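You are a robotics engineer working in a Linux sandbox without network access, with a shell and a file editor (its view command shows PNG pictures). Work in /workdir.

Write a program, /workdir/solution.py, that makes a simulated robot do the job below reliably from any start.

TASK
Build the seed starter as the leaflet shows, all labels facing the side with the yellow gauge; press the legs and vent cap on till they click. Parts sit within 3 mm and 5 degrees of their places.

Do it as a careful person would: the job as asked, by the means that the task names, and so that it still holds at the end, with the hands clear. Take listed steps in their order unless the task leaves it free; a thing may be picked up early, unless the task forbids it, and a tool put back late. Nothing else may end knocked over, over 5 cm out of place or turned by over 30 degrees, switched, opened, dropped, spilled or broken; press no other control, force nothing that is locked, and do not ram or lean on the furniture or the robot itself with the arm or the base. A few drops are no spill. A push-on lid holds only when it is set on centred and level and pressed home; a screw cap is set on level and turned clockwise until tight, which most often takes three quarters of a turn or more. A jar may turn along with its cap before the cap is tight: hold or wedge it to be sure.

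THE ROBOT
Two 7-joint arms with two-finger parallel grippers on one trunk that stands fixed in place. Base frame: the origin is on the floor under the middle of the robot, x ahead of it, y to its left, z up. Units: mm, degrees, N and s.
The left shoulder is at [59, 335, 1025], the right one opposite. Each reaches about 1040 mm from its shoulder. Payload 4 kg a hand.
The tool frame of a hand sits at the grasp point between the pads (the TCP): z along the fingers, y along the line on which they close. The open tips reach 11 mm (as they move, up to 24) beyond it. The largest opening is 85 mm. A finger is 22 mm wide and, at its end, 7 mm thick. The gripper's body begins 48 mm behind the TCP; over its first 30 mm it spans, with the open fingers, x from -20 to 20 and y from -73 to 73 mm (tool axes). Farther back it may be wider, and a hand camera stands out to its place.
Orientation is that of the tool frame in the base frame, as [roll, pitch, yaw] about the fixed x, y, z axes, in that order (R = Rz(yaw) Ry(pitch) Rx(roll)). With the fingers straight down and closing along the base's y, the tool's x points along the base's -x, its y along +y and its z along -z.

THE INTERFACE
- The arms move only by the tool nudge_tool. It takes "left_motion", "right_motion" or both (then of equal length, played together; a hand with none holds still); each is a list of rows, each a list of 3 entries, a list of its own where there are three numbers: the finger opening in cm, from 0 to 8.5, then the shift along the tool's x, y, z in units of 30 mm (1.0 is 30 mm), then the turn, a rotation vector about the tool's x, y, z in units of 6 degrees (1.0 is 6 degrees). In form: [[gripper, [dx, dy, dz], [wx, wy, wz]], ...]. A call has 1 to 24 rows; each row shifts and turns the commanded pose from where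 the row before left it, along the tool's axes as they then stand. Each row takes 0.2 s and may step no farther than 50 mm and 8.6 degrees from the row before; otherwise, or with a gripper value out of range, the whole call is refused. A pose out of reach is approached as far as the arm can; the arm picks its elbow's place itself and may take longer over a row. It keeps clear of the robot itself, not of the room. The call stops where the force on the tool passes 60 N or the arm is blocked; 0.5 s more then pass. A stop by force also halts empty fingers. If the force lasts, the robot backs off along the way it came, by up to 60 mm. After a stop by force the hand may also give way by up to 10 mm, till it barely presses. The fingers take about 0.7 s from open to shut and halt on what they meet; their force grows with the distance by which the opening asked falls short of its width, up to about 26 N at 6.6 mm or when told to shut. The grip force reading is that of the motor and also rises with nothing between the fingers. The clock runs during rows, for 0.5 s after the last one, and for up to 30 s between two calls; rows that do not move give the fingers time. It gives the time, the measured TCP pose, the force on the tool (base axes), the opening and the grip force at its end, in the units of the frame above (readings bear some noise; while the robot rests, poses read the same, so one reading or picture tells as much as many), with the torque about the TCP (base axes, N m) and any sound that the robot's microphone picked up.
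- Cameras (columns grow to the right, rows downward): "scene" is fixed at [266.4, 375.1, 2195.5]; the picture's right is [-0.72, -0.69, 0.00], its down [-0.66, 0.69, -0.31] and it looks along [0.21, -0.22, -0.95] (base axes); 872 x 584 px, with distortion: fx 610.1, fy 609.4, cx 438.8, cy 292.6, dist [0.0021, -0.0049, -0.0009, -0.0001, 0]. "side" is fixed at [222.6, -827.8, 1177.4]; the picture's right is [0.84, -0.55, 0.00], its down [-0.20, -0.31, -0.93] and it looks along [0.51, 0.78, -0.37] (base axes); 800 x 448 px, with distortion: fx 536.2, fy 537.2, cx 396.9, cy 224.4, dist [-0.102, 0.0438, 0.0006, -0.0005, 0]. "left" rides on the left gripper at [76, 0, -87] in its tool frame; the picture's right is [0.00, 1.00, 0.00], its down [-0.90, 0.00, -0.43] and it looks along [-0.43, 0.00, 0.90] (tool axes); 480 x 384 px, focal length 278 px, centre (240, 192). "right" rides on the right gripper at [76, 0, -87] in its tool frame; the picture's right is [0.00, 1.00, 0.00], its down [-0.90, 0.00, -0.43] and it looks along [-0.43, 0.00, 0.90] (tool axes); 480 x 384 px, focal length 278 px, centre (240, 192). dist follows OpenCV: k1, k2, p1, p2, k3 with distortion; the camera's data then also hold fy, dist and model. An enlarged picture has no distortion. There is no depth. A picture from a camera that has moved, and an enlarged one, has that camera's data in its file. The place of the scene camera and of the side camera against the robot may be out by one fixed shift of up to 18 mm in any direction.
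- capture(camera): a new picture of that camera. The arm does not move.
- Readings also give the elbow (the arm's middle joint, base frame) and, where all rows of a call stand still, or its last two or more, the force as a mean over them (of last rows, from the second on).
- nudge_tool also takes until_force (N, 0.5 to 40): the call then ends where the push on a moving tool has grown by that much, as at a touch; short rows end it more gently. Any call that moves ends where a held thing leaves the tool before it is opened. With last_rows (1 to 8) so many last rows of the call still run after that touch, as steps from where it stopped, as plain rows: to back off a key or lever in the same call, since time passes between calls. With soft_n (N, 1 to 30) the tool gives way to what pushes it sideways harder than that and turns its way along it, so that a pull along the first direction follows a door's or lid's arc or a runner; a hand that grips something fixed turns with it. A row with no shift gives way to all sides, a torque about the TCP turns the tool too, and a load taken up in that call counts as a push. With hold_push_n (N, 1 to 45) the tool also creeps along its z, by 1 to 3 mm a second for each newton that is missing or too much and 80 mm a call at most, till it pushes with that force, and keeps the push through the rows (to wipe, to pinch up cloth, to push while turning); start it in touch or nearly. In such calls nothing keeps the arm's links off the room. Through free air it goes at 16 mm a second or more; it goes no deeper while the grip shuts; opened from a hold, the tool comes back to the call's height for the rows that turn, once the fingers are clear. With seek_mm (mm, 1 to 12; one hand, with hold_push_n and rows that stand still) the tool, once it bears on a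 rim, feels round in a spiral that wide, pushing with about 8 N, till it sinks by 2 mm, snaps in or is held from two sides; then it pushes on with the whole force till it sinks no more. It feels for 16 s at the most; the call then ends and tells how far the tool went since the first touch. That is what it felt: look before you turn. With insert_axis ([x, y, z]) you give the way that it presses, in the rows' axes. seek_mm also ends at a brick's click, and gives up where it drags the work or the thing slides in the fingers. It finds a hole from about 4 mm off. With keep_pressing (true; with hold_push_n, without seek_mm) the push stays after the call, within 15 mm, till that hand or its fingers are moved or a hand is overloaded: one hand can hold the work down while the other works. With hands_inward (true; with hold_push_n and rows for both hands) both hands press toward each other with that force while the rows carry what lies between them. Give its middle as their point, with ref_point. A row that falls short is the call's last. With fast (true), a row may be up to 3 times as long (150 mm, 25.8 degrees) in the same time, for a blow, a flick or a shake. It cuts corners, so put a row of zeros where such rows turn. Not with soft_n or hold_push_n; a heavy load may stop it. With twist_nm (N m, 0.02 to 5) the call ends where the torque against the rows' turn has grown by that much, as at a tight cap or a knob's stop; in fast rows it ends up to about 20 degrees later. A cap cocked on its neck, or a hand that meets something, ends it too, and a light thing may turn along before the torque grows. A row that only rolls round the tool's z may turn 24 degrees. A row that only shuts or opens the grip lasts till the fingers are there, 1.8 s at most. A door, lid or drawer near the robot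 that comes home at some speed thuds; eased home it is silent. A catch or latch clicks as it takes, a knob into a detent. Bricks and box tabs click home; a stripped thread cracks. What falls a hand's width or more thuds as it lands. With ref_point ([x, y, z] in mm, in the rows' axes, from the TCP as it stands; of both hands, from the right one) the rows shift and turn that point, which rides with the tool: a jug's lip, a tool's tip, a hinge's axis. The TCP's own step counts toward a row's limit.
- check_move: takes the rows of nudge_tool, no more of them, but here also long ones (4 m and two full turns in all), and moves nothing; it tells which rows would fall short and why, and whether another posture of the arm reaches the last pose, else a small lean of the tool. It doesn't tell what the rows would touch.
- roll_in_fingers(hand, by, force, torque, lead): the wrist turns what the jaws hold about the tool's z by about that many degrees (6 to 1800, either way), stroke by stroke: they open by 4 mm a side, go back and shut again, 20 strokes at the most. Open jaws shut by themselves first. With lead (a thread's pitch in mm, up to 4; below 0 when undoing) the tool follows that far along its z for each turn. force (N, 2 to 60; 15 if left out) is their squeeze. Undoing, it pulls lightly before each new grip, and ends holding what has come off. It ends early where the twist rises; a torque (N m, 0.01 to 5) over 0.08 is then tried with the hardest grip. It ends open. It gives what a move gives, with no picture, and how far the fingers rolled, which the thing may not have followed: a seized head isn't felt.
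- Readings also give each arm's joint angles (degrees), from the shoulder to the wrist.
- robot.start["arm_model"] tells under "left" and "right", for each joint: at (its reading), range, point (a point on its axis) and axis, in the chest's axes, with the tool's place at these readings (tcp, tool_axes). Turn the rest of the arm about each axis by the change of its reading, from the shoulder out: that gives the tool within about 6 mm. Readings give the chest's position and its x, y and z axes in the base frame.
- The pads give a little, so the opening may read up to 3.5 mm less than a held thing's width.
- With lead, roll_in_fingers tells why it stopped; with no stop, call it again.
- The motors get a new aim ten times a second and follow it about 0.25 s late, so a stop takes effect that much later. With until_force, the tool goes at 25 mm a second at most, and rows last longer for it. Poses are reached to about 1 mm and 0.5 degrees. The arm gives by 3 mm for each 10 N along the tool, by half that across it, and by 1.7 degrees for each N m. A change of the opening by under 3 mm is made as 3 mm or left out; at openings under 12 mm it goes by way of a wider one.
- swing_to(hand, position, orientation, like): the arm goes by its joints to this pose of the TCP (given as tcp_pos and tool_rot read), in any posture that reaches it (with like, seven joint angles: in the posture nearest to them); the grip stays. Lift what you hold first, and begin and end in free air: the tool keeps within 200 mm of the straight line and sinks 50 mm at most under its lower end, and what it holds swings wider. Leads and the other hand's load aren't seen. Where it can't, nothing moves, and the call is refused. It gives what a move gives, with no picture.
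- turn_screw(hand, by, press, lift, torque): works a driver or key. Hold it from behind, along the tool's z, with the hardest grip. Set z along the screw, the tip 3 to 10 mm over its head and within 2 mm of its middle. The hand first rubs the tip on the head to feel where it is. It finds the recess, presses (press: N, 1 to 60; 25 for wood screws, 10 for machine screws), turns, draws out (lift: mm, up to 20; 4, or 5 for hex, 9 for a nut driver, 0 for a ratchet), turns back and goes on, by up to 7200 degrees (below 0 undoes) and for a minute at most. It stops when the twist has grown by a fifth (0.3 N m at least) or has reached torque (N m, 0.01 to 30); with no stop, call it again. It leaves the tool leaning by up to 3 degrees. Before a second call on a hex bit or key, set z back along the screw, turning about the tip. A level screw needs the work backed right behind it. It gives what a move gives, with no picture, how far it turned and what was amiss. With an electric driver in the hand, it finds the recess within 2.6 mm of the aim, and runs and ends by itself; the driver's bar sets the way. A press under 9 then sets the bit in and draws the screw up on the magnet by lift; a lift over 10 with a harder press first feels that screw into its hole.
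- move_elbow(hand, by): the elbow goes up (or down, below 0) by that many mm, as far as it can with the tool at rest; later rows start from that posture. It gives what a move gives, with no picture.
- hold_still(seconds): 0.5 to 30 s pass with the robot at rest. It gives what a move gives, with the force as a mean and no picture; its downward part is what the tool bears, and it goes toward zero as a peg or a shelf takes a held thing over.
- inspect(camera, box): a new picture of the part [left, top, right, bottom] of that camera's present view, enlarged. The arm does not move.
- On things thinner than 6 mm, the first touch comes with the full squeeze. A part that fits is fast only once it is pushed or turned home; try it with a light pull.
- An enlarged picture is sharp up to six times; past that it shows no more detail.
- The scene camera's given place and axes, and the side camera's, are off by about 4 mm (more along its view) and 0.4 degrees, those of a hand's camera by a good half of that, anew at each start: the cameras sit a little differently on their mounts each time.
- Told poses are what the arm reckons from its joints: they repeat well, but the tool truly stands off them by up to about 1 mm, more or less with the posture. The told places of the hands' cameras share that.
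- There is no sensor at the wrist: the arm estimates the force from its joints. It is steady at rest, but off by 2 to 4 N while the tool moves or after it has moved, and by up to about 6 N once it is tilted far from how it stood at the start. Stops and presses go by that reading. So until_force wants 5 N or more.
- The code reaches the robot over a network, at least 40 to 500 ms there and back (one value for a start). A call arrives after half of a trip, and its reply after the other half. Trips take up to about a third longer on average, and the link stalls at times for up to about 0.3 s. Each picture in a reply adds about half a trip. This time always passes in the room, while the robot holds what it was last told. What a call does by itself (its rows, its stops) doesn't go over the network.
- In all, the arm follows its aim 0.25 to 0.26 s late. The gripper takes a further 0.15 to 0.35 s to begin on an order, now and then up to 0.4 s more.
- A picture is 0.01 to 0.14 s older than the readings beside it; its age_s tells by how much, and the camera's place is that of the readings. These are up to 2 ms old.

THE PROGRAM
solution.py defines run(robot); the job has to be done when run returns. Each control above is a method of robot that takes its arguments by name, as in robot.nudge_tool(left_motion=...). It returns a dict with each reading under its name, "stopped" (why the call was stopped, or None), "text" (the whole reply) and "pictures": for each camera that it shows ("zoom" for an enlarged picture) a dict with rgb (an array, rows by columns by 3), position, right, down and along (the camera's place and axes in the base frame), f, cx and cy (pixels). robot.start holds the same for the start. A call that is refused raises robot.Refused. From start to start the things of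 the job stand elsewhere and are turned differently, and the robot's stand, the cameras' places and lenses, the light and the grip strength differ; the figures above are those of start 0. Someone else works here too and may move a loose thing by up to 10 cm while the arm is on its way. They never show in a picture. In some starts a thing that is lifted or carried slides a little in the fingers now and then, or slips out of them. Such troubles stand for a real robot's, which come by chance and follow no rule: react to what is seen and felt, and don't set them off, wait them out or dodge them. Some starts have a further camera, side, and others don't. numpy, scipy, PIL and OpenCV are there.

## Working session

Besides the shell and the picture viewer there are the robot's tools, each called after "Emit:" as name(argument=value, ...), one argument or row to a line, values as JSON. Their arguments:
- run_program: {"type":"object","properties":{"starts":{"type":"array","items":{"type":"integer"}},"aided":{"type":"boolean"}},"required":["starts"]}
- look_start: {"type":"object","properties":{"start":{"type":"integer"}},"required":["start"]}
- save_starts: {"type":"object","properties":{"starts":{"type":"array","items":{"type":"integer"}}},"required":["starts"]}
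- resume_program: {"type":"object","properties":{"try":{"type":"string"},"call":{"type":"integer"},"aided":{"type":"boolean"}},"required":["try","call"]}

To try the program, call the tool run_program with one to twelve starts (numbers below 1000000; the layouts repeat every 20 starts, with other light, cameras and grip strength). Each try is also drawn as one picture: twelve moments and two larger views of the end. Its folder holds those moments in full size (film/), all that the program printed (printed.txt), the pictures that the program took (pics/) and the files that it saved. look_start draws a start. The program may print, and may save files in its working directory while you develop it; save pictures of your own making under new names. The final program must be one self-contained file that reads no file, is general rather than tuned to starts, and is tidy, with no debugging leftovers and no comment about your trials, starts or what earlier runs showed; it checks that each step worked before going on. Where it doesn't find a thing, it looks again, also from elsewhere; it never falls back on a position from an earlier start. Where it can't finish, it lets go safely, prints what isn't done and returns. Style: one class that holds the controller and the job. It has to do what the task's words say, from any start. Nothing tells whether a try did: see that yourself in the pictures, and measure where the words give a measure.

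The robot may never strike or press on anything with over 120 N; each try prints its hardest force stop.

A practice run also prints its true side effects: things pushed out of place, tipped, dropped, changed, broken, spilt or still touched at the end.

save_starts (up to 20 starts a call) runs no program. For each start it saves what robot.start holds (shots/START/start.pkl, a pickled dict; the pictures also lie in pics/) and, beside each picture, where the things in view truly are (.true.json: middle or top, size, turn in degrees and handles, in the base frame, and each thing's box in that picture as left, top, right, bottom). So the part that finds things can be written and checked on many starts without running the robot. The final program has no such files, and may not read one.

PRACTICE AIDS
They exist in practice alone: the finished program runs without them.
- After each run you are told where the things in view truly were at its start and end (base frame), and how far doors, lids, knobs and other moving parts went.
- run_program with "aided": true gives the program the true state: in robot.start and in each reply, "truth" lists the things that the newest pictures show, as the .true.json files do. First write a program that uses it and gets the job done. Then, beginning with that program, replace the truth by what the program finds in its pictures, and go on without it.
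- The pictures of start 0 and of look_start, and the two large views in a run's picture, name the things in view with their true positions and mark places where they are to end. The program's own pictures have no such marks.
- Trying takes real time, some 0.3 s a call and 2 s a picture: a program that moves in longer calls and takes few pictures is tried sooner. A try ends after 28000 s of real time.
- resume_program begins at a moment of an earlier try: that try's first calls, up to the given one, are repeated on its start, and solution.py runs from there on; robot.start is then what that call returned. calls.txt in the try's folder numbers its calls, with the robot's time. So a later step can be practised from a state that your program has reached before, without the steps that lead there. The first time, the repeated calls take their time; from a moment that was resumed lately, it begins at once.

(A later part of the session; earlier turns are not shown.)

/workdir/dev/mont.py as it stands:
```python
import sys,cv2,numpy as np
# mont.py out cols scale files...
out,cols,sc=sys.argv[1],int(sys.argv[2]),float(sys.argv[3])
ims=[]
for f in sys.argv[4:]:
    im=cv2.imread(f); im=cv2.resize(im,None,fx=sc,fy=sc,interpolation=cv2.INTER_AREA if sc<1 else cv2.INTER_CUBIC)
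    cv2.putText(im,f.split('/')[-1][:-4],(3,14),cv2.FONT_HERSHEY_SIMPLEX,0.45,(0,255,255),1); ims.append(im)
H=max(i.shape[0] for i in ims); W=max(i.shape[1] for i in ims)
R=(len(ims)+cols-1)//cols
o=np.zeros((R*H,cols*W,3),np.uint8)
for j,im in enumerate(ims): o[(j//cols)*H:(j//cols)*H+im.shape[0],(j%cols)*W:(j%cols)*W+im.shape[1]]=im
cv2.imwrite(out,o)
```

```bash
cd /workdir && ls runs/039_start1/id*.jpg runs/039_start18/id*.jpg runs/039_start5/id*.jpg | tr '\n' ' '; echo; grep -n "DROPPED\|IDENT" runs/039_start1/log.txt | head -20 | cut -c1-180; grep -n "DROPPED\|IDENT" runs/039_start18/log.txt | head -20 | cut -c1-180; python dev/mont.py /tmp/m1.png 1 1.0 runs/039_start1/id595.jpg runs/039_start18/id797.jpg
```

```text
runs/039_start1/id1005.jpg runs/039_start1/id1023.jpg runs/039_start1/id1038.jpg runs/039_start1/id1050.jpg runs/039_start1/id1059.jpg runs/039_start1/id1067.jpg runs/039_start1/id1096.jpg runs/039_start1/id1115.jpg runs/039_start1/id1126.jpg runs/039_start1/id1137.jpg runs/039_start1/id1146.jpg runs/039_start1/id1156.jpg runs/039_start1/id1181.jpg runs/039_start1/id1199.jpg runs/039_start1/id1211.jpg runs/039_start1/id1223.jpg runs/039_start1/id1232.jpg runs/039_start1/id1257.jpg runs/039_start1/id1277.jpg runs/039_start1/id1287.jpg runs/039_start1/id1297.jpg runs/039_start1/id1307.jpg runs/039_start1/id1336.jpg runs/039_start1/id1354.jpg runs/039_start1/id1365.jpg runs/039_start1/id1376.jpg runs/039_start1/id1387.jpg runs/039_start1/id1415.jpg runs/039_start1/id1432.jpg runs/039_start1/id1441.jpg runs/039_start1/id1452.jpg runs/039_start1/id1463.jpg runs/039_start1/id1472.jpg runs/039_start1/id236.jpg runs/039_start1/id295.jpg runs/039_start1/id537.jpg runs/039_start1/id595.jpg runs/039_start1/id613.jpg runs/039_start1/id622.jpg runs/039_start1/id634.jpg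 runs/039_start1/id647.jpg runs/039_start1/id675.jpg runs/039_start1/id693.jpg runs/039_start1/id703.jpg runs/039_start1/id717.jpg runs/039_start1/id728.jpg runs/039_start1/id736.jpg runs/039_start1/id761.jpg runs/039_start1/id778.jpg runs/039_start1/id790.jpg runs/039_start1/id801.jpg runs/039_start1/id813.jpg runs/039_start1/id842.jpg runs/039_start1/id860.jpg runs/039_start1/id868.jpg runs/039_start1/id880.jpg runs/039_start1/id890.jpg runs/039_start1/id902.jpg runs/039_start1/id930.jpg runs/039_start1/id948.jpg runs/039_start1/id958.jpg runs/039_start1/id971.jpg runs/039_start1/id980.jpg runs/039_start18/id1010.jpg runs/039_start18/id1021.jpg runs/039_start18/id1051.jpg runs/039_start18/id1060.jpg runs/039_start18/id1070.jpg runs/039_start18/id1080.jpg runs/039_start18/id1115.jpg runs/039_start18/id1127.jpg runs/039_start18/id1150.jpg runs/039_start18/id1158.jpg runs/039_start18/id1168.jpg runs/039_start18/id1178.jpg runs/039_start18/id1212.jpg runs/039_start18/id1222.jpg runs/039_start18/id1245.jpg runs/039_start18/id1253.jpg runs/039_start18/id1263.jpg runs/039_start18/id1273.jpg runs/039_start18/id1307.jpg runs/039_start18/id1317.jpg runs/039_start18/id1344.jpg runs/039_start18/id1352.jpg runs/039_start18/id1364.jpg runs/039_start18/id1375.jpg runs/039_start18/id1408.jpg runs/039_start18/id1418.jpg runs/039_start18/id1428.jpg runs/039_start18/id1442.jpg runs/039_start18/id1456.jpg runs/039_start18/id1464.jpg runs/039_start18/id1474.jpg runs/039_start18/id1484.jpg runs/039_start18/id1518.jpg runs/039_start18/id1528.jpg runs/039_start18/id1538.jpg runs/039_start18/id1560.jpg runs/039_start18/id1568.jpg runs/039_start18/id1578.jpg runs/039_start18/id1588.jpg runs/039_start18/id1622.jpg runs/039_start18/id1636.jpg runs/039_start18/id1646.jpg runs/039_start18/id1667.jpg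 runs/039_start18/id1677.jpg runs/039_start18/id1687.jpg runs/039_start18/id1698.jpg runs/039_start18/id1732.jpg runs/039_start18/id1742.jpg runs/039_start18/id1751.jpg runs/039_start18/id1774.jpg runs/039_start18/id1782.jpg runs/039_start18/id1794.jpg runs/039_start18/id1804.jpg runs/039_start18/id1839.jpg runs/039_start18/id1849.jpg runs/039_start18/id1859.jpg runs/039_start18/id1884.jpg runs/039_start18/id1892.jpg runs/039_start18/id1902.jpg runs/039_start18/id1912.jpg runs/039_start18/id240.jpg runs/039_start18/id301.jpg runs/039_start18/id330.jpg runs/039_start18/id373.jpg runs/039_start18/id390.jpg runs/039_start18/id476.jpg runs/039_start18/id495.jpg runs/039_start18/id693.jpg runs/039_start18/id797.jpg runs/039_start18/id808.jpg runs/039_start18/id818.jpg runs/039_start18/id840.jpg runs/039_start18/id848.jpg runs/039_start18/id858.jpg runs/039_start18/id869.jpg runs/039_start18/id903.jpg runs/039_start18/id913.jpg runs/039_start18/id923.jpg runs/039_start18/id937.jpg runs/039_start18/id955.jpg runs/039_start18/id964.jpg runs/039_start18/id974.jpg runs/039_start5/id1003.jpg runs/039_start5/id233.jpg runs/039_start5/id302.jpg runs/039_start5/id576.jpg runs/039_start5/id616.jpg runs/039_start5/id660.jpg runs/039_start5/id706.jpg runs/039_start5/id751.jpg runs/039_start5/id785.jpg runs/039_start5/id828.jpg runs/039_start5/id871.jpg runs/039_start5/id915.jpg runs/039_start5/id960.jpg 
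176:    DROPPED deck 0.50 [671.7 -220.0 838.6 | yaw 97.6 tilt 2.5] @220
188:    IDENT deck @236 ('[762.1 -256.3 752.4 | yaw 104.7 tilt 5.5]', 0.77)
249:    IDENT pot @295 ('[610.0 152.9 740.9 | yaw 92.0 tilt 0.5]', 0.94)
469:    DROPPED dome 0.91 [607.1 6.3 866.9 | yaw 175.8 tilt 0.3] @524
481:    IDENT dome @537 ('[610.9 8.7 801.6 | yaw 175.9 tilt 2.5]', 0.81)
513:    DROPPED cap 0.56 [523.1 -70.3 890.9 | yaw 35.5 tilt 0.3] @572
553:    IDENT cap @595 None
569:    IDENT cap @613 None
576:    IDENT cap @622 None
584:    IDENT cap @634 None
594:    IDENT cap @647 None
637:    IDENT cap @675 None
654:    IDENT cap @693 None
660:    IDENT cap @703 None
670:    IDENT cap @717 None
679:    IDENT cap @728 None
686:    IDENT cap @736 None
727:    IDENT cap @761 None
743:    IDENT cap @778 None
752:    IDENT cap @790 None
240:    IDENT leg @240 ('[559.8 99.4 751.6 | yaw 107.3 tilt 90.2]', 1.0)
291:    DROPPED deck 0.65 [596.1 -51.1 841.5 | yaw 176.5 tilt 0.3] @287
303:    IDENT deck @301 ('[599.2 7.8 794.2 | yaw 177.8 tilt 13.5]', 0.65)
350:    IDENT deck @330 ('[565.9 8.0 774.8 | yaw -0.1 tilt 15.3]', 0.76)
392:    IDENT pot @373 ('[730.7 56.6 758.7 | yaw -12.8 tilt 85.3]', 0.9)
410:    IDENT pot @390 ('[792.0 26.3 740.3 | yaw -171.5 tilt 0.3]', 0.81)
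517:    IDENT pot @476 ('[402.7 401.9 740.6 | yaw -1.6 tilt 1.0]', 0.84)
537:    IDENT pot @495 ('[398.5 384.3 741.6 | yaw 171.9 tilt 0.4]', 0.79)
719:    DROPPED dome 0.41 [609.2 283.1 866.9 | yaw 1.4 tilt 0.3] @680
731:    IDENT dome @693 ('[598.3 288.7 771.3 | yaw 2.8 tilt 15.3]', 0.69)
811:    DROPPED cap 0.69 [476.0 69.2 898.7 | yaw 33.7 tilt 0.4] @774
851:    IDENT cap @797 None
857:    IDENT cap @808 None
863:    IDENT cap @818 None
882:    IDENT cap @840 None
887:    IDENT cap @848 None
893:    IDENT cap @858 None
899:    IDENT cap @869 None
946:    IDENT cap @903 None
952:    IDENT cap @913 None
```

View /tmp/m1.png

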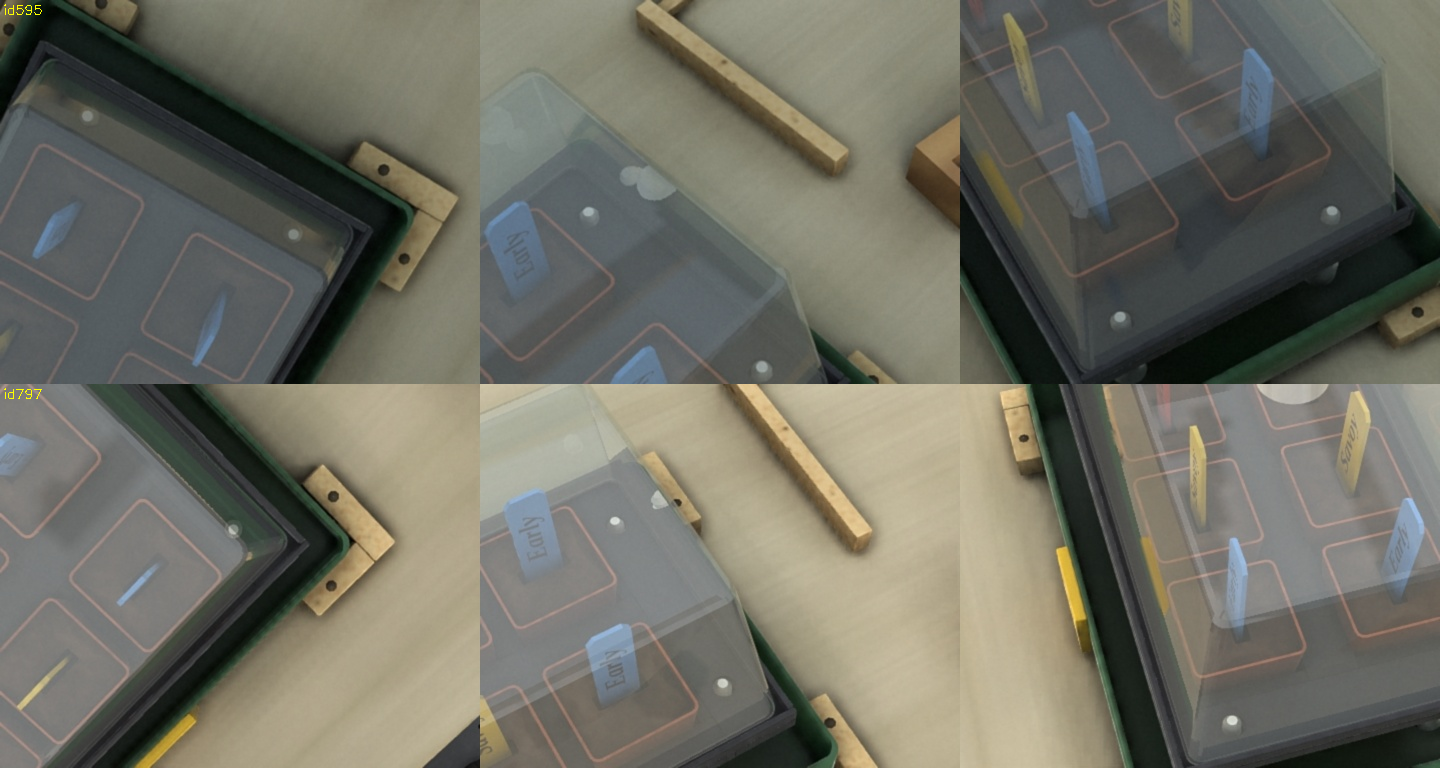

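```bash
cd /workdir && ls runs/039_start1/film runs/039_start1/*.png; sed -n 505,556p runs/039_start1/log.txt | cut -c1-170; sed -n 570,600p runs/039_start1/calls.txt | cut -c1-140; ls runs/039_start1/pics | awk -F_ '$1>=570 && $1<=600' | tr '\n' ' '
```

```text
runs/039_start1/film.png

runs/039_start1/film:
00_0s.png
01_85s.png
02_225s.png
03_451s.png
04_789s.png
05_1087s.png
06_1589s.png
07_1995s.png
08_2407s.png
09_2756s.png
10_3147s.png
11_3376s.png
  > pick cap[453.4 84.5 740.4 | yaw 0.4 tilt 0.1] plan(right cost 0.0 lean 0 w 38 play 16 drop 0) [616.5 -31.4 886.9 | yaw 0.9 tilt 0.0] @560 t=1123
    f136 cap 0.91 [453.3 84.3 740.4 | yaw 0.9 tilt 0.0] d [-0.2 -0.2  0.1] [0.  0.  0.5]
    > feel_down right [453.3 84.3 765.5 | yaw 30.9 tilt 180.0] 4 [-0.  0.  1.] @568 t=1148
    < feel_down -0.22
      miss before [-0.09 -0.09] after [0.61 0.01] rot [ 0.09 -0.09 -0.3 ] F [ 1.3 -0.7 -0.6] w 54.3
      held w 37.5 F [ 1.4 -0.8 -0.7]
  < pick plan(right cost 0.0 lean 0 w 38 play 16 drop 0)
  > lower_load right cap[615.0 -30.2 886.9 | yaw 0.0 tilt 0.0] [0.0 -0.0 0.0 | yaw 60.0 tilt 0.0] 0 @571 t=1152
    DROPPED cap 0.56 [523.1 -70.3 890.9 | yaw 35.5 tilt 0.3] @572
    HEARD thud @573
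    HEARD thud @574
    GLIDE right to [652.6 -100.3 915.8 | yaw 90.9 tilt 180.0] at [523.7 -70.0 916.3 | yaw 65.4 tilt 179.7] F [ 0.  -0.4  0.1] j [5.7, 44.2, -44.7, 78.3, 31.5, 70.4, 12.6]
    FAIL carrying the cap
  > recover @574 t=1158
  < recover False
  > look_round [523.44 -70.56 760.38] 200 1 @577 t=1161
  < look_round (rec)
  > survey @580 t=1168
  < survey <4>
      tray [615.0 -30.2 740.4 | yaw 0.0 tilt 0.0] mid [615.  -30.2 755.4] fixed 1.0
      peg [665.2 -132.0 740.4 | yaw 0.0 tilt 0.0] mid [ 665.2 -132.   746.9] fixed 1.0
      peg [665.7 71.9 740.4 | yaw 0.0 tilt 0.0] mid [665.7  71.9 746.9] fixed 1.0
      peg [566.3 -132.4 740.4 | yaw 0.0 tilt 0.0] mid [ 566.3 -132.4  746.9] fixed 1.0
      peg [566.5 71.2 740.4 | yaw 0.0 tilt 0.0] mid [566.5  71.2 746.9] fixed 1.0
      block [461.9 -329.3 740.5 | yaw 0.3 tilt 0.0] mid [ 461.9 -329.3  747.7] loose 0.96
      rack [570.0 -384.8 740.4 | yaw -6.2 tilt 0.0] mid [ 570.  -384.8  755.4] loose 0.82
      pot [578.7 -90.9 744.4 | yaw 0.2 tilt 0.0] mid [578.7 -90.9 774.9] fixed 0.81
      pot [652.1 29.8 744.4 | yaw -0.1 tilt 0.0] mid [652.1  29.8 774.9] fixed 0.79
      pot [579.8 30.1 744.4 | yaw -0.4 tilt 0.0] mid [579.8  30.1 774.9] fixed 0.76
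      pot [579.9 -31.2 744.4 | yaw -0.1 tilt 0.0] mid [579.9 -31.2 774.9] fixed 0.73
      pot [651.8 -90.9 744.4 | yaw -0.1 tilt 0.0] mid [651.8 -90.9 774.9] fixed 0.71
      leg [666.0 -132.2 744.4 | yaw 0.0 tilt 0.0] mid [ 666.  -132.2  769.4] fixed 1.0
      leg [666.5 71.6 744.4 | yaw 0.0 tilt 0.0] mid [666.5  71.6 769.4] fixed 0.98
      leg [566.6 -132.6 744.4 | yaw 0.0 tilt 0.0] mid [ 566.6 -132.6  769.4] fixed 0.92
      leg [566.6 70.7 744.4 | yaw 0.0 tilt 0.0] mid [566.6  70.7 769.4] fixed 0.91
      blue label [579.2 -91.1 772.4 | yaw 0.2 tilt 0.0] mid [579.2 -91.1 812.4] fixed 1.0
      yellow label [579.7 -30.9 772.4 | yaw 0.0 tilt 0.0] mid [579.7 -30.9 812.4] fixed 1.0
      red label [580.6 29.4 772.4 | yaw -0.7 tilt 0.0] mid [580.6  29.4 812.4] fixed 1.0
      blue label [650.8 -91.0 772.4 | yaw 0.0 tilt 0.0] mid [650.8 -91.  812.4] fixed 1.0
      red label [652.3 28.9 772.4 | yaw -0.1 tilt 0.0] mid [652.3  28.9 812.4] fixed 1.0
      yellow label [651.4 -31.5 772.4 | yaw -0.1 tilt 0.0] mid [651.4 -31.5 812.4] fixed 1.0
      deck [616.0 -30.6 784.4 | yaw 0.1 tilt 0.0] mid [616.  -30.6 790.9] fixed 0.77
      pot [651.1 -31.6 744.4 | yaw -0.2 tilt 0.0] mid [651.1 -31.6 774.9] fixed 0.94
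      dome [616.5 -31.4 790.9 | yaw 0.9 tilt 0.0] mid [616.5 -31.4 845.4] fixed 0.81
  > examine cap [ 597.37 -142.46  850.92] @587 t=1176
    > look_round [ 597.37 -142.46  850.92] 60.57 3 @587 t=1176
    < look_round (rec,rec,rec)
    > identify (rec,rec,rec) cap [ 597.37 -142.46  850.92] @595 t=1196
    IDENT cap @595 None
  > look_round [ 525.01 -470.16  740.38] 200 1 @595 t=1196
    TANGLED right [-68.3, 36.5, -65.6, 111.8, 155.3, -36.3, -88.8]
  < look_round (rec)
570 1151.2 s nudge_tool
571 1152.3 s nudge_tool
572 1155.2 s nudge_tool
573 1156.4 s nudge_tool
574 1157.9 s nudge_tool
575 1158.7 s nudge_tool
576 1160.1 s nudge_tool
577 1161.1 s nudge_tool
578 1166.7 s nudge_tool
579 1168.1 s nudge_tool
580 1168.2 s inspect
581 1169.4 s nudge_tool
582 1175.5 s swing_to
583 1175.6 s capture
584 1175.8 s inspect
585 1176.0 s inspect
586 1176.2 s inspect
587 1176.4 s inspect
588 1184.9 s nudge_tool
589 1185.9 s nudge_tool
590 1186.7 s nudge_tool
591 1186.8 s inspect
592 1190.1 s nudge_tool
593 1190.2 s inspect
594 1195.5 s nudge_tool
595 1195.7 s inspect
596 1197.8 s nudge_tool
597 1209.5 s swing_to
598 1213.4 s nudge_tool
599 1213.5 s inspect
600 1216.0 s nudge_tool
584_zoom.json 584_zoom.png 586_zoom.json 586_zoom.png 588_zoom.json 588_zoom.png 590_zoom.json 590_zoom.png 
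```

```bash
cd /workdir && python dev/mont.py /tmp/m1.png 2 1.0 runs/039_start1/film/06_1589s.png runs/039_start18/film/11_*.png; sed -n 808,816p runs/039_start18/log.txt | cut -c1-170
```

```text
      held w 37.8 F [-0.2  1.  -0.7]
  < pick plan(left cost 0.0 lean 0 w 38 play 16 drop 0)
  > lower_load left cap[564.3 69.4 886.5 | yaw 0.0 tilt 0.0] [0.0 0.0 0.0 | yaw 45.0 tilt 0.0] 0 @773 t=1786
    DROPPED cap 0.69 [476.0 69.2 898.7 | yaw 33.7 tilt 0.4] @774
    HEARD thud @775
    HEARD thud @776
    GLIDE left to [530.7 70.0 939.6 | yaw 0.1 tilt 180.0] at [476.4 69.0 923.9 | yaw -11.4 tilt 179.6] F [-0.4 -0.4 -0.9] j [12.7, 35.1, -31.5, 86.7, 19.4, 64.0, -36.8] t
    FAIL carrying the cap
  > recover @776 t=1792
```

View /tmp/m1.png

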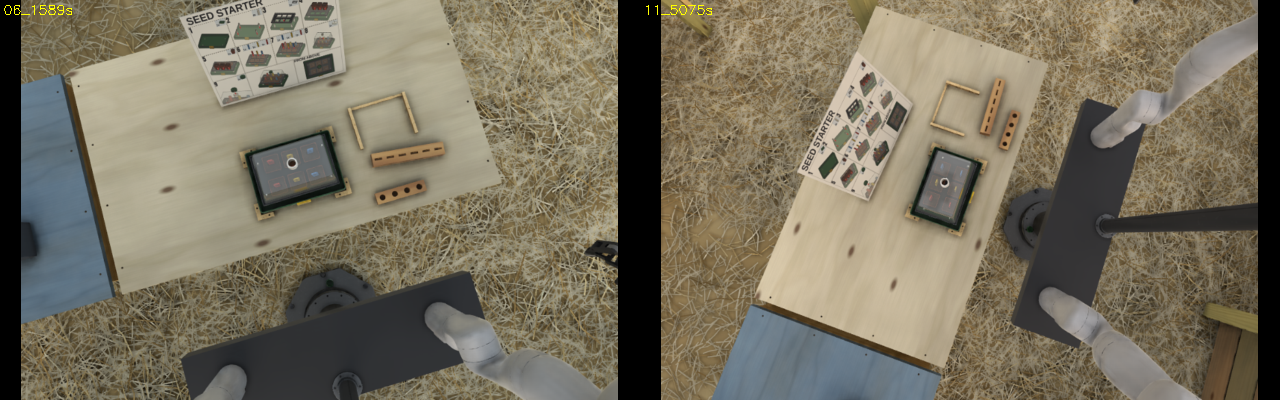

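```bash
cd /workdir && cat src/60_skills.py
```

```text
    # ------------------------------------------------------------------------- looking closely

    def viewpoint(self, hand, tool, thing):
        """A clear pose over a tool pose from which the hand's camera sees most of a thing."""
        load = self.load[hand]
        options = []
        for rise, ahead, aside in product((0, 30, 60), (0, -35, 35, -70), (0, -35, 35)):
            shift = carried(upright((0, 0, 0), self.heading(hand, tool)), (ahead, aside, 0))
            pose = self.within_reach(hand, raised(self.aloft(hand, shifted(tool, shift)), rise))
            if load:
                load.thing.pose = pose @ load.hold
            view = self.view_from(hand, pose, load.width if load else 85)
            points = carried(thing.pose, SHAPES[thing.kind].points)
            seen = self.in_sight(view, points[::2], self.screens(thing)).mean()
            options.append((np.hypot(ahead, aside) / 600 + pose[2, 3] / (300 if load else 1000)
                            - seen + min(self.strain(hand, pose), 20) / 40, len(options), pose))
        return min(options)[2]

    def refit(self, picture, thing, *spreads, pivot=None):
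        """Corrects a thing's pose by a picture, by a wider spread only if that fits far better.

        Returns the score of the fit, or 0 if none convinces.
        """
        guess, least, best = thing.pose, CONVINCING.get(thing.kind, 0.55), 0
        for spread in spreads:
            pose, score = self.fit([picture], thing.kind, guess, spread, pivot,
                                   self.screens(thing))
            if score > least:
                thing.pose, least, best = pose, score - 0.04, score
            least += 0.12
            if least > 0.95:
                break
        return best

    def picture_of(self, hand, thing, margin=12):
        return self.close_up(hand, carried(thing.pose, SHAPES[thing.kind].points), margin)

    def confirm(self, hand, thing):
        """Makes sure of a loose thing's place and of its neighbours' before the hand goes down."""
        picture = self.picture_of(hand, thing, 55)
        if thing.slot:
            rack = self.loose("rack")[0]
            if not self.refit(picture, rack, (2, 3, 0.5, 0.4, 0.2, 1)):
                self.forget(rack)
                return False
            self.fill_rack(rack)
            return self.fit([picture], thing.kind, thing.pose, spread_of(thing.kind),
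                            screens=self.screens(thing))[1] > 0.4
        for other in self.standing():
            if other.loose and other is not thing and not other.exact and self.gap(
                    carried(thing.pose, SHAPES[thing.kind].points), [other]).min() < 60:
                other.exact = self.refit(picture, other, spread_of(other.kind)) > 0
        thing.exact = self.refit(picture, thing, spread_of(thing.kind)) > 0
        if thing.exact and thing.kind == "pot":
            thing.pose = self.along_slot([picture], thing.pose)
        if thing.exact and thing.kind == "cap":
            thing.pose = self.holes_on_top([picture], thing.pose)
        return thing.exact

    def check_load(self, hand):
        """Measures how the load really sits in the fingers, unless they hide it."""
        load, tool = self.load[hand], self.tool(hand)
        thing, pivot = load.thing, tool @ load.pivot
        self.require(self.holds(hand), f"keeping hold of the {thing.kind}")
        thing.pose = guess = tool @ load.hold
        picture = self.picture_of(hand, thing)
        # A pot shows too little of a slight tilt, and hangs as it was taken.
        tilt = 0.1 if thing.kind == "pot" else 1
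        best = self.refit(picture, thing, (1, 0.3, 1, 0.5 * tilt, 1.2 * tilt, 0.7),
                          (2, 0.3, 2, 0.5 * tilt, 4 * tilt, 1), (6, 0.3, 6, 0.5, 12, 2),
                          pivot=pivot)
        # After a poor fit it may have slid and swung far; a label seen edge-on would not tell.
        if best < 0.8 and load.width > 5:
            for sink, swing in product((0, 10), range(-24, 25, 8)):
                slid = pivot @ pose_at((0, 0, -sink), (0, swing, 0))
                pose, score = self.fit([picture], thing.kind, slid @ inverse(pivot) @ guess,
                                       (3, 0.3, 4, 0.5, 4, 1), slid, self.screens(thing))
                if score > max(best, 0.93):
                    thing.pose, best = pose, score
        load.hold = inverse(tool) @ thing.pose

    # ------------------------------------------------------------------------- handling things

    def holds(self, hand):
        load = self.load[hand]
        return bool(load) and max(load.width - 5, 1) < self.opening(hand) < load.width + 4

    def take_hold(self, hand, thing, hold):
        """Shuts the fingers on a thing; they centre it between them."""
        before = self.grip[hand]
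        self.set_grip(hand, 0)
        slip = (inverse(self.tool(hand)) @ thing.pose @ hold.tool)[:3, 3] * (1, 0, 1)
        place = pose_at(slip) @ inverse(hold.tool)
        self.load[hand] = Record(thing=thing, hold=place, pivot=place @ hold.pivot,
                                 width=hold.width, origin=thing.pose, slot=thing.slot)
        if not self.holds(hand):
            self.load[hand] = None
            self.set_grip(hand, before)
        self.require(self.load[hand], f"gripping the {thing.kind}")
        thing.slot, thing.stray, self.tried = None, False, []

    def let_go(self, hand, play=6):
        load = self.load[hand]
        self.set_grip(hand, max(load.width + play, 12))
        load.thing.pose = self.tool(hand) @ load.hold
        self.load[hand] = None

    def rise(self, hand):
        self.aim[hand] = self.tool(hand)
        return self.glide(hand, self.aloft(hand, self.aim[hand]), pace=30)

    def pick(self, thing, plan, seat):
        """Lifts a thing after a close look at it; returns the plan as that look leaves it."""
        if not thing.stray:
            self.give_way(plan.hand)
            self.open_wide(plan.hand)
            self.travel(plan.hand, self.viewpoint(plan.hand, thing.pose @ plan.grasp.tool, thing))
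            self.require(self.confirm(plan.hand, thing), f"finding the {thing.kind} at its place")
            plan, _ = self.route([thing], seat)
            self.require(plan, f"finding a grasp on the {thing.kind}")
        roll = wrapped(2 * azimuth(thing.pose[2, :3])) / 2
        if plan.grasp.flat and abs(roll) < 12:
            # Both tips have to bear on the table, and so slight a roll is an error of sight.
            thing.pose = thing.pose @ upright((0, 0, 0), roll)
        hand, tool = plan.hand, thing.pose @ plan.grasp.tool
        up = unit(UP - tool[2, 1] * tool[:3, 1])
        top = carried(thing.pose, SHAPES[thing.kind].points)[:, 2].max()
        tips = carried(tool, hand_points(round(plan.grasp.width))[0])[:, 2].min()
        above = shifted(tool, up * (max(top - tips, 0) + 12) / up[2])
        self.give_way(hand)
        self.tried.append(tool)
        self.require(self.travel(hand, self.aloft(hand, above)), f"reaching the {thing.kind}")
        self.set_grip(hand, max(plan.grasp.width + plan.play, 12))
        # Under the deck the finger tips may land on one of its slats.
        spare = 9 if thing.kind == "deck" else 3
        clear = self.glide(hand, above, pace=30) and self.feel_down(
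            hand, shifted(tool, up * 2 * plan.grasp.flat), 2 if plan.grasp.flat else 4, up) < spare
        self.require(clear, f"getting the fingers round the {thing.kind}")
        if plan.grasp.flat:
            self.feel_down(hand, shifted(tool, -7 * up), 0.6, up)
            self.follow(hand, [shifted(self.tool(hand), -3 * up)])
        self.take_hold(hand, thing, plan.grasp)
        self.require(self.rise(hand) and self.holds(hand), f"lifting the {thing.kind}")
        return plan

    def hand_over(self, giver, plan):
        """Holds a slender thing out over the tray, top up, for the other hand to take."""
        taker, load = plan.hand, self.load[giver]
        thing = load.thing
        point = np.minimum(self.tray.pose[:3, 3], (640, np.inf, np.inf))
        lean = np.sign(load.hold[0, 2]) * (45 + plan.grasp.lean / 2)
        tool = self.above_all(giver, tool_pose(point, -90 * HANDS[giver] * np.sign(lean), lean))
        self.require(self.carry(giver, tool), f"carrying the {thing.kind}")
        self.check_load(giver)
        towards = azimuth(-load.hold[2, :3])
        spin = towards if thing.kind == "leg" else 180 * round(towards / 180)
        load.hold = load.hold @ upright((0, 0, 0), spin)
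        thing.pose = self.tool(giver) @ load.hold
        goal = thing.pose @ plan.grasp.tool
        self.grip[taker] = 40.0
        self.require(self.travel(taker, goal @ pose_at((0, 0, -60))) and self.glide(
            taker, goal, pace=12) and self.holds(giver), f"reaching for the {thing.kind}")
        self.take_hold(taker, thing, plan.grasp)
        self.let_go(giver, 16)
        self.glide(giver, tool @ pose_at((0, 0, -80)), pace=25)
        self.park(giver)

    @staticmethod
    def settle(thing, step):
        """Notes a seated thing's place and turn as seen, but upright and at its seat's height."""
        top = carried(thing.pose, (0, 0, SHAPES[thing.kind].height))
        turn = turn_of(inverse(step.seat) @ thing.pose)[2] if SHAPES[thing.kind].turns else 0
        thing.pose = upright((*top[:2], step.seat[2, 3]),
                             azimuth(step.seat[:3, 0]) + wrapped(2 * turn) / 2)

    @staticmethod
    def seat_of(step):
        """Where a step's part belongs, given where the parts under it were last seen."""
        moves = [base.thing.pose @ inverse(base.seat) for base in step.bases]
        return np.mean(moves, 0) @ step.seat if moves else step.seat

    def sight_bases(self, hand, step):
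        """Looks at what a part is to stand on, with the hand that is to set it there."""
        points = np.vstack([carried(base.thing.pose, SHAPES[base.kind].points)
                            for base in step.bases])
        picture = self.close_up(hand, points, 7)
        moves, unseen = [], []
        for base in step.bases:
            before = base.thing.pose
            if step.kind == "dome":
                # Through the dome the deck is best told by the white pins of its legs.
                pose, score = self.fit([picture], "pins", before, (2, 2, 0.3, 0.2, 0.2, 0.7))
                base.thing.pose = pose if score > 0.55 else before
            else:
                self.refit(picture, base.thing, (1.5, 1.5, 0.3, 0.2, 0.2, 0.5))
            if base.thing.pose is before:
                unseen.append(base.thing)
            else:
                self.settle(base.thing, base)
                moves.append((base.thing.pose - before)[:3, 3])
        for thing in unseen if moves else ():
            thing.pose = shifted(thing.pose, np.mean(moves, 0))

    @staticmethod
    def corner_first(seat, goal, side):
        """The dome's way into the deck's rim: a corner, then the near edge, then all the rest."""
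        corner = seat @ pose_at((-75, 116 * side, 0))
        # How far the corner is drawn in along x and y, and how far the dome is tipped towards it.
        stages = [(4.5, 6, 3, 4.5), (4.5, -2, 3, 4.5), (4.5, -2, 0, 4.5), (4.5, 0, 0, 4.5),
                  (-3.5, 0, 0, 4.5), (-3.5, 0, 0, 0), (0, 0, 0, 0)]
        return [corner @ pose_at((x, -side * y, 1), (-side * roll, -pitch, 0))
                @ inverse(corner) @ goal for pair in zip(stages, stages[1:])
                for x, y, roll, pitch in np.linspace(*pair, 6)]

    def lower_load(self, hand, step, spin, drop=0.0):
        """Brings the load down on a seat, aiming anew each time that it catches on something."""
        load, kind = self.load[hand], step.kind
        entry = ENTRY[kind] - drop if step.bases or load.slot else 5
        wide, side = 7 if kind in LABEL_ORDER else 1.5, HANDS[hand]
        for nudge in ((0, 0), (0, 0), (0, wide), (0, -wide), (1.5, 0), (-1.5, 0)):
            goal = self.seat_of(step) @ spin @ inverse(load.hold)
            view = (self.viewpoint(hand, goal, step.bases[0].thing) if len(step.bases) == 1
                    else self.aloft(hand, goal))
            self.require(self.carry(hand, view), f"carrying the {kind}")
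            self.check_load(hand)
            if step.bases:
                self.sight_bases(hand, step)
            seat = shifted(self.seat_of(step), (*nudge, drop))
            goal = seat @ spin @ inverse(load.hold)
            first, *rest = (self.corner_first(seat, goal, side) if kind == "dome" and step.bases
                            else [goal])
            over = self.aloft(hand, first)
            lead = self.way(hand, self.aim[hand], raised(over, max(
                self.aim[hand][2, 3] - over[2, 3], 0)), 30)
            self.require(self.glide(hand, raised(first, entry + 15), lead=lead, pace=30),
                         f"bringing the {kind} down")
            pace, beyond, short = 2.5 if entry > 20 else 1.2, 0 if drop else 5, np.inf
            if not rest or (self.feel_down(hand, first, pace) < 3.5 and self.follow(hand, rest)):
                short = self.feel_down(hand, raised(goal, -beyond), pace) - beyond
            self.require(self.holds(hand), f"keeping hold of the {kind}")
            if short < SLACK[kind]:
                return
            self.rise(hand)
            side = -side
        raise RuntimeError(f"fitting the {kind} in")

    def set_down(self, hand, place):
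        """Puts the load down in a clear place."""
        thing = self.load[hand].thing
        self.lower_load(hand, Record(kind=thing.kind, seat=place, bases=[]), np.eye(4))
        self.let_go(hand)
        thing.pose = place
        self.rise(hand)

    def press(self, hand):
        """Pushes straight down in stages till there is a click, then eases off."""
        start = self.aim[hand] = self.tool(hand)
        self.sounds = ""
        for _ in range(9):
            stage = (start - self.tool(hand))[:3, 3] * (1, 1, 0) - 3 * UP
            self.follow(hand, [shifted(self.aim[hand], stage * share) for share in (0.5, 1)])
            if self.sounds or self.force(hand)[2] > 33:
                break
        self.follow(hand, [raised(self.tool(hand), -1)])
        return bool(self.sounds)

    def tap(self, thing):
        """Presses home with the finger tips a part that stands on its seat without a click."""
        height, opening = CLICKING[thing.kind]
        plan = self.plan(thing, [grasp((0, 0, height), heading, lean, opening) for lean in LEANS
                                 for heading in range(0, 360, 15)], None)
        self.require(plan, f"reaching the {thing.kind} to press it")
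        hand, tool = plan.hand, thing.pose @ plan.grasp.tool
        self.give_way(hand)
        self.set_grip(hand, opening)
        self.require(self.travel(hand, raised(tool, 22)), f"reaching the {thing.kind} to press it")
        self.feel_down(hand, raised(tool, -6))
        self.press(hand)
        self.rise(hand)
        return hand

    def nearest_seat(self, thing, step):
        return min(self.like_seats(thing, self.seat_of(step)),
                   key=lambda seat: np.linalg.norm(seat - thing.pose))

    def sits(self, thing, step):
        """Whether a thing stands on a step's seat."""
        model, miss = SHAPES[thing.kind], inverse(self.nearest_seat(thing, step)) @ thing.pose
        middle = UP * model.height / 2
        return (np.linalg.norm((carried(miss, middle) - middle)[:2]) < 3.5
                and (carried(miss, model.points) - model.points)[:, 2].max()
                < (3.2 if thing.kind == "dome" else 4.2)
                and np.linalg.norm(turn_of(miss)[:2 + bool(model.turns)]) < 4.5)

    def check_seat(self, hand, thing, step):
        """Looks at a thing that was let go, and ticks its step off if it stands on its seat."""
        thing.pose = self.nearest_seat(thing, step)
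        self.open_wide(hand)
        self.travel(hand, self.viewpoint(hand, self.aim[hand], thing))
        self.require(self.refit(self.picture_of(hand, thing), thing, (1.5, 1.5, 2, 1.5, 1.5, 1.5),
                                (4, 4, 5, 4, 4, 4)), f"seeing the {thing.kind} on its seat")
        if self.sits(thing, step):
            self.tick_off(thing, step)

    def tick_off(self, thing, step):
        self.settle(thing, step)
        thing.loose, step.thing = False, thing

    # --------------------------------------------------------------------------------- the job

    def loose(self, kind):
        return [thing for thing in self.things if thing.kind == kind and thing.loose]

    def unload(self, hand):
        """Sets down what is in a hand, where it came from or where there is room, if it can."""
        load = self.load[hand]
        self.give_way(hand)
        self.rise(hand)
        places = [load.origin] if load.slot or load.thing.kind == "deck" else self.rests(load.thing)
        hold = Record(tool=inverse(load.hold), width=load.width, cost=0)
        plan = places and self.plan(load.thing, [hold], places, [hand], fetch=False)
        try:
            self.require(plan, "finding room")
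            self.set_down(hand, plan.seat)
            load.thing.slot = load.slot
            return True
        except RuntimeError:
            if self.opening(hand) > 1:
                tool = self.tool(hand)
                self.feel_down(hand, raised(tool, self.table - self.lowest(hand, tool)), 3)
            return False

    def recover(self):
        """Gets both hands empty and clear; tells whether a load was set down in a known place."""
        known = False
        for hand in sorted(HANDS, key=lambda hand: bool(self.load[hand])):
            if self.load[hand]:
                self.set_grip(hand, 0)
                known = self.opening(hand) > 1 and self.unload(hand)
            if self.load[hand]:
                self.let_go(hand)
            self.rise(hand)
        return known

    def bring(self, thing, plan, step):
        """Fetches a part and seats it, or sets it where it can be taken better."""
        seat = self.seat_of(step)
        plan = self.pick(thing, plan, seat)
        if plan.aside:
            self.set_down(plan.hand, plan.seat)
            return
        if plan.taker:
            self.hand_over(plan.hand, plan.taker)
            plan = plan.taker
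        hand = plan.hand
        self.lower_load(hand, step, inverse(seat) @ plan.seat, plan.drop)
        clicked = step.kind not in CLICKING or self.press(hand)
        self.let_go(hand)
        self.rise(hand)
        if not clicked:
            thing.pose = self.nearest_seat(thing, step)
            hand = self.tap(thing)
        self.check_seat(hand, thing, step)

    def try_step(self, step):
        """Makes one move towards a step; parts that have strayed go first."""
        self.search(step.kind)
        parts = self.loose(step.kind)
        suspects = parts
        try:
            for thing in parts:
                if thing.stray and self.sits(thing, step):
                    if step.kind in CLICKING:
                        self.check_seat(self.tap(thing), thing, step)
                    else:
                        self.tick_off(thing, step)
                    return
            plan, thing = self.route([each for each in parts if each.stray], self.seat_of(step))
            if not plan:
                plan, thing = self.route(parts, self.seat_of(step))
            self.require(plan, f"finding a {step.kind} that can be taken")
            suspects = [thing]
            self.bring(thing, plan, step)
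        except (RuntimeError, self.robot.Refused):
            for thing in () if self.recover() else suspects:
                self.forget(thing)
            raise

    def persist(self, action, done, tries, trouble):
        """Repeats an action till its end is reached, and raises the last trouble if it is not."""
        for _ in range(tries):
            try:
                action()
            except (RuntimeError, self.robot.Refused) as error:
                trouble = error
            if done():
                return
        raise RuntimeError(trouble)

    def install(self, step):
        self.persist(lambda: self.try_step(step), lambda: step.thing, 12,
                     f"seating the {step.kind}")

    def leaflet(self):
        """The steps in their order, each with its part, its seat and the steps under it."""
        def step(kind, place, level, bases=()):
            return Record(kind=kind, seat=self.tray.pose @ pose_at((*place, level)), bases=bases,
                          thing=None)
        pegs = [step("peg", place, 0) for place in PEG_PLACES]
        for peg in pegs:
            peg.thing = part("peg", peg.seat, loose=False)
            self.things.append(peg.thing)
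        legs = [step("leg", place, TRAY_FLOOR, [peg]) for place, peg in zip(PEG_PLACES, pegs)]
        deck = step("deck", (0, 0), DECK_LEVEL, legs)
        pots = [step("pot", place, TRAY_FLOOR, [deck]) for place in POT_PLACES]
        labels = [step(kind, place, TRAY_FLOOR + SLOT_FLOOR, [pot])
                  for kind, place, pot in zip(2 * LABEL_ORDER, POT_PLACES, pots)]
        dome = step("dome", (0, 0), DECK_LEVEL + DECK_PLATE, [deck])
        cap = step("cap", (0, 0), DECK_LEVEL + DECK_PLATE + CAP_LEVEL, [dome])
        return [*legs, deck, *pots, *labels, dome, cap]

    def prepare(self):
        """Finds the tray and all that lies about it."""
        self.find_tray()
        self.steps = self.leaflet()
        self.survey()
        self.read_rack()
        for kind in dict.fromkeys(step.kind for step in self.steps):
            self.search(kind)
        # The frame of slats that the deck lies on stays behind and takes up as much room as a tray.
        self.shunned = [part("tray", raised(deck.pose, -13)) for deck in self.loose("deck")]

    def build(self):
        """Does the job, or else stops with empty hands and tells what is left."""
        try:
            self.persist(self.prepare, lambda: self.steps, 3, "finding the tray")
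            for step in self.steps:
                if not step.thing:
                    self.install(step)
        except RuntimeError as trouble:
            left = ", ".join(step.kind for step in self.steps if not step.thing) or "any part"
            print(f"Failed in {trouble}. Not in place: {left}.")
        for hand in HANDS:
            self.park(hand)


def run(robot):
    SeedStarterBuilder(robot).build()
```

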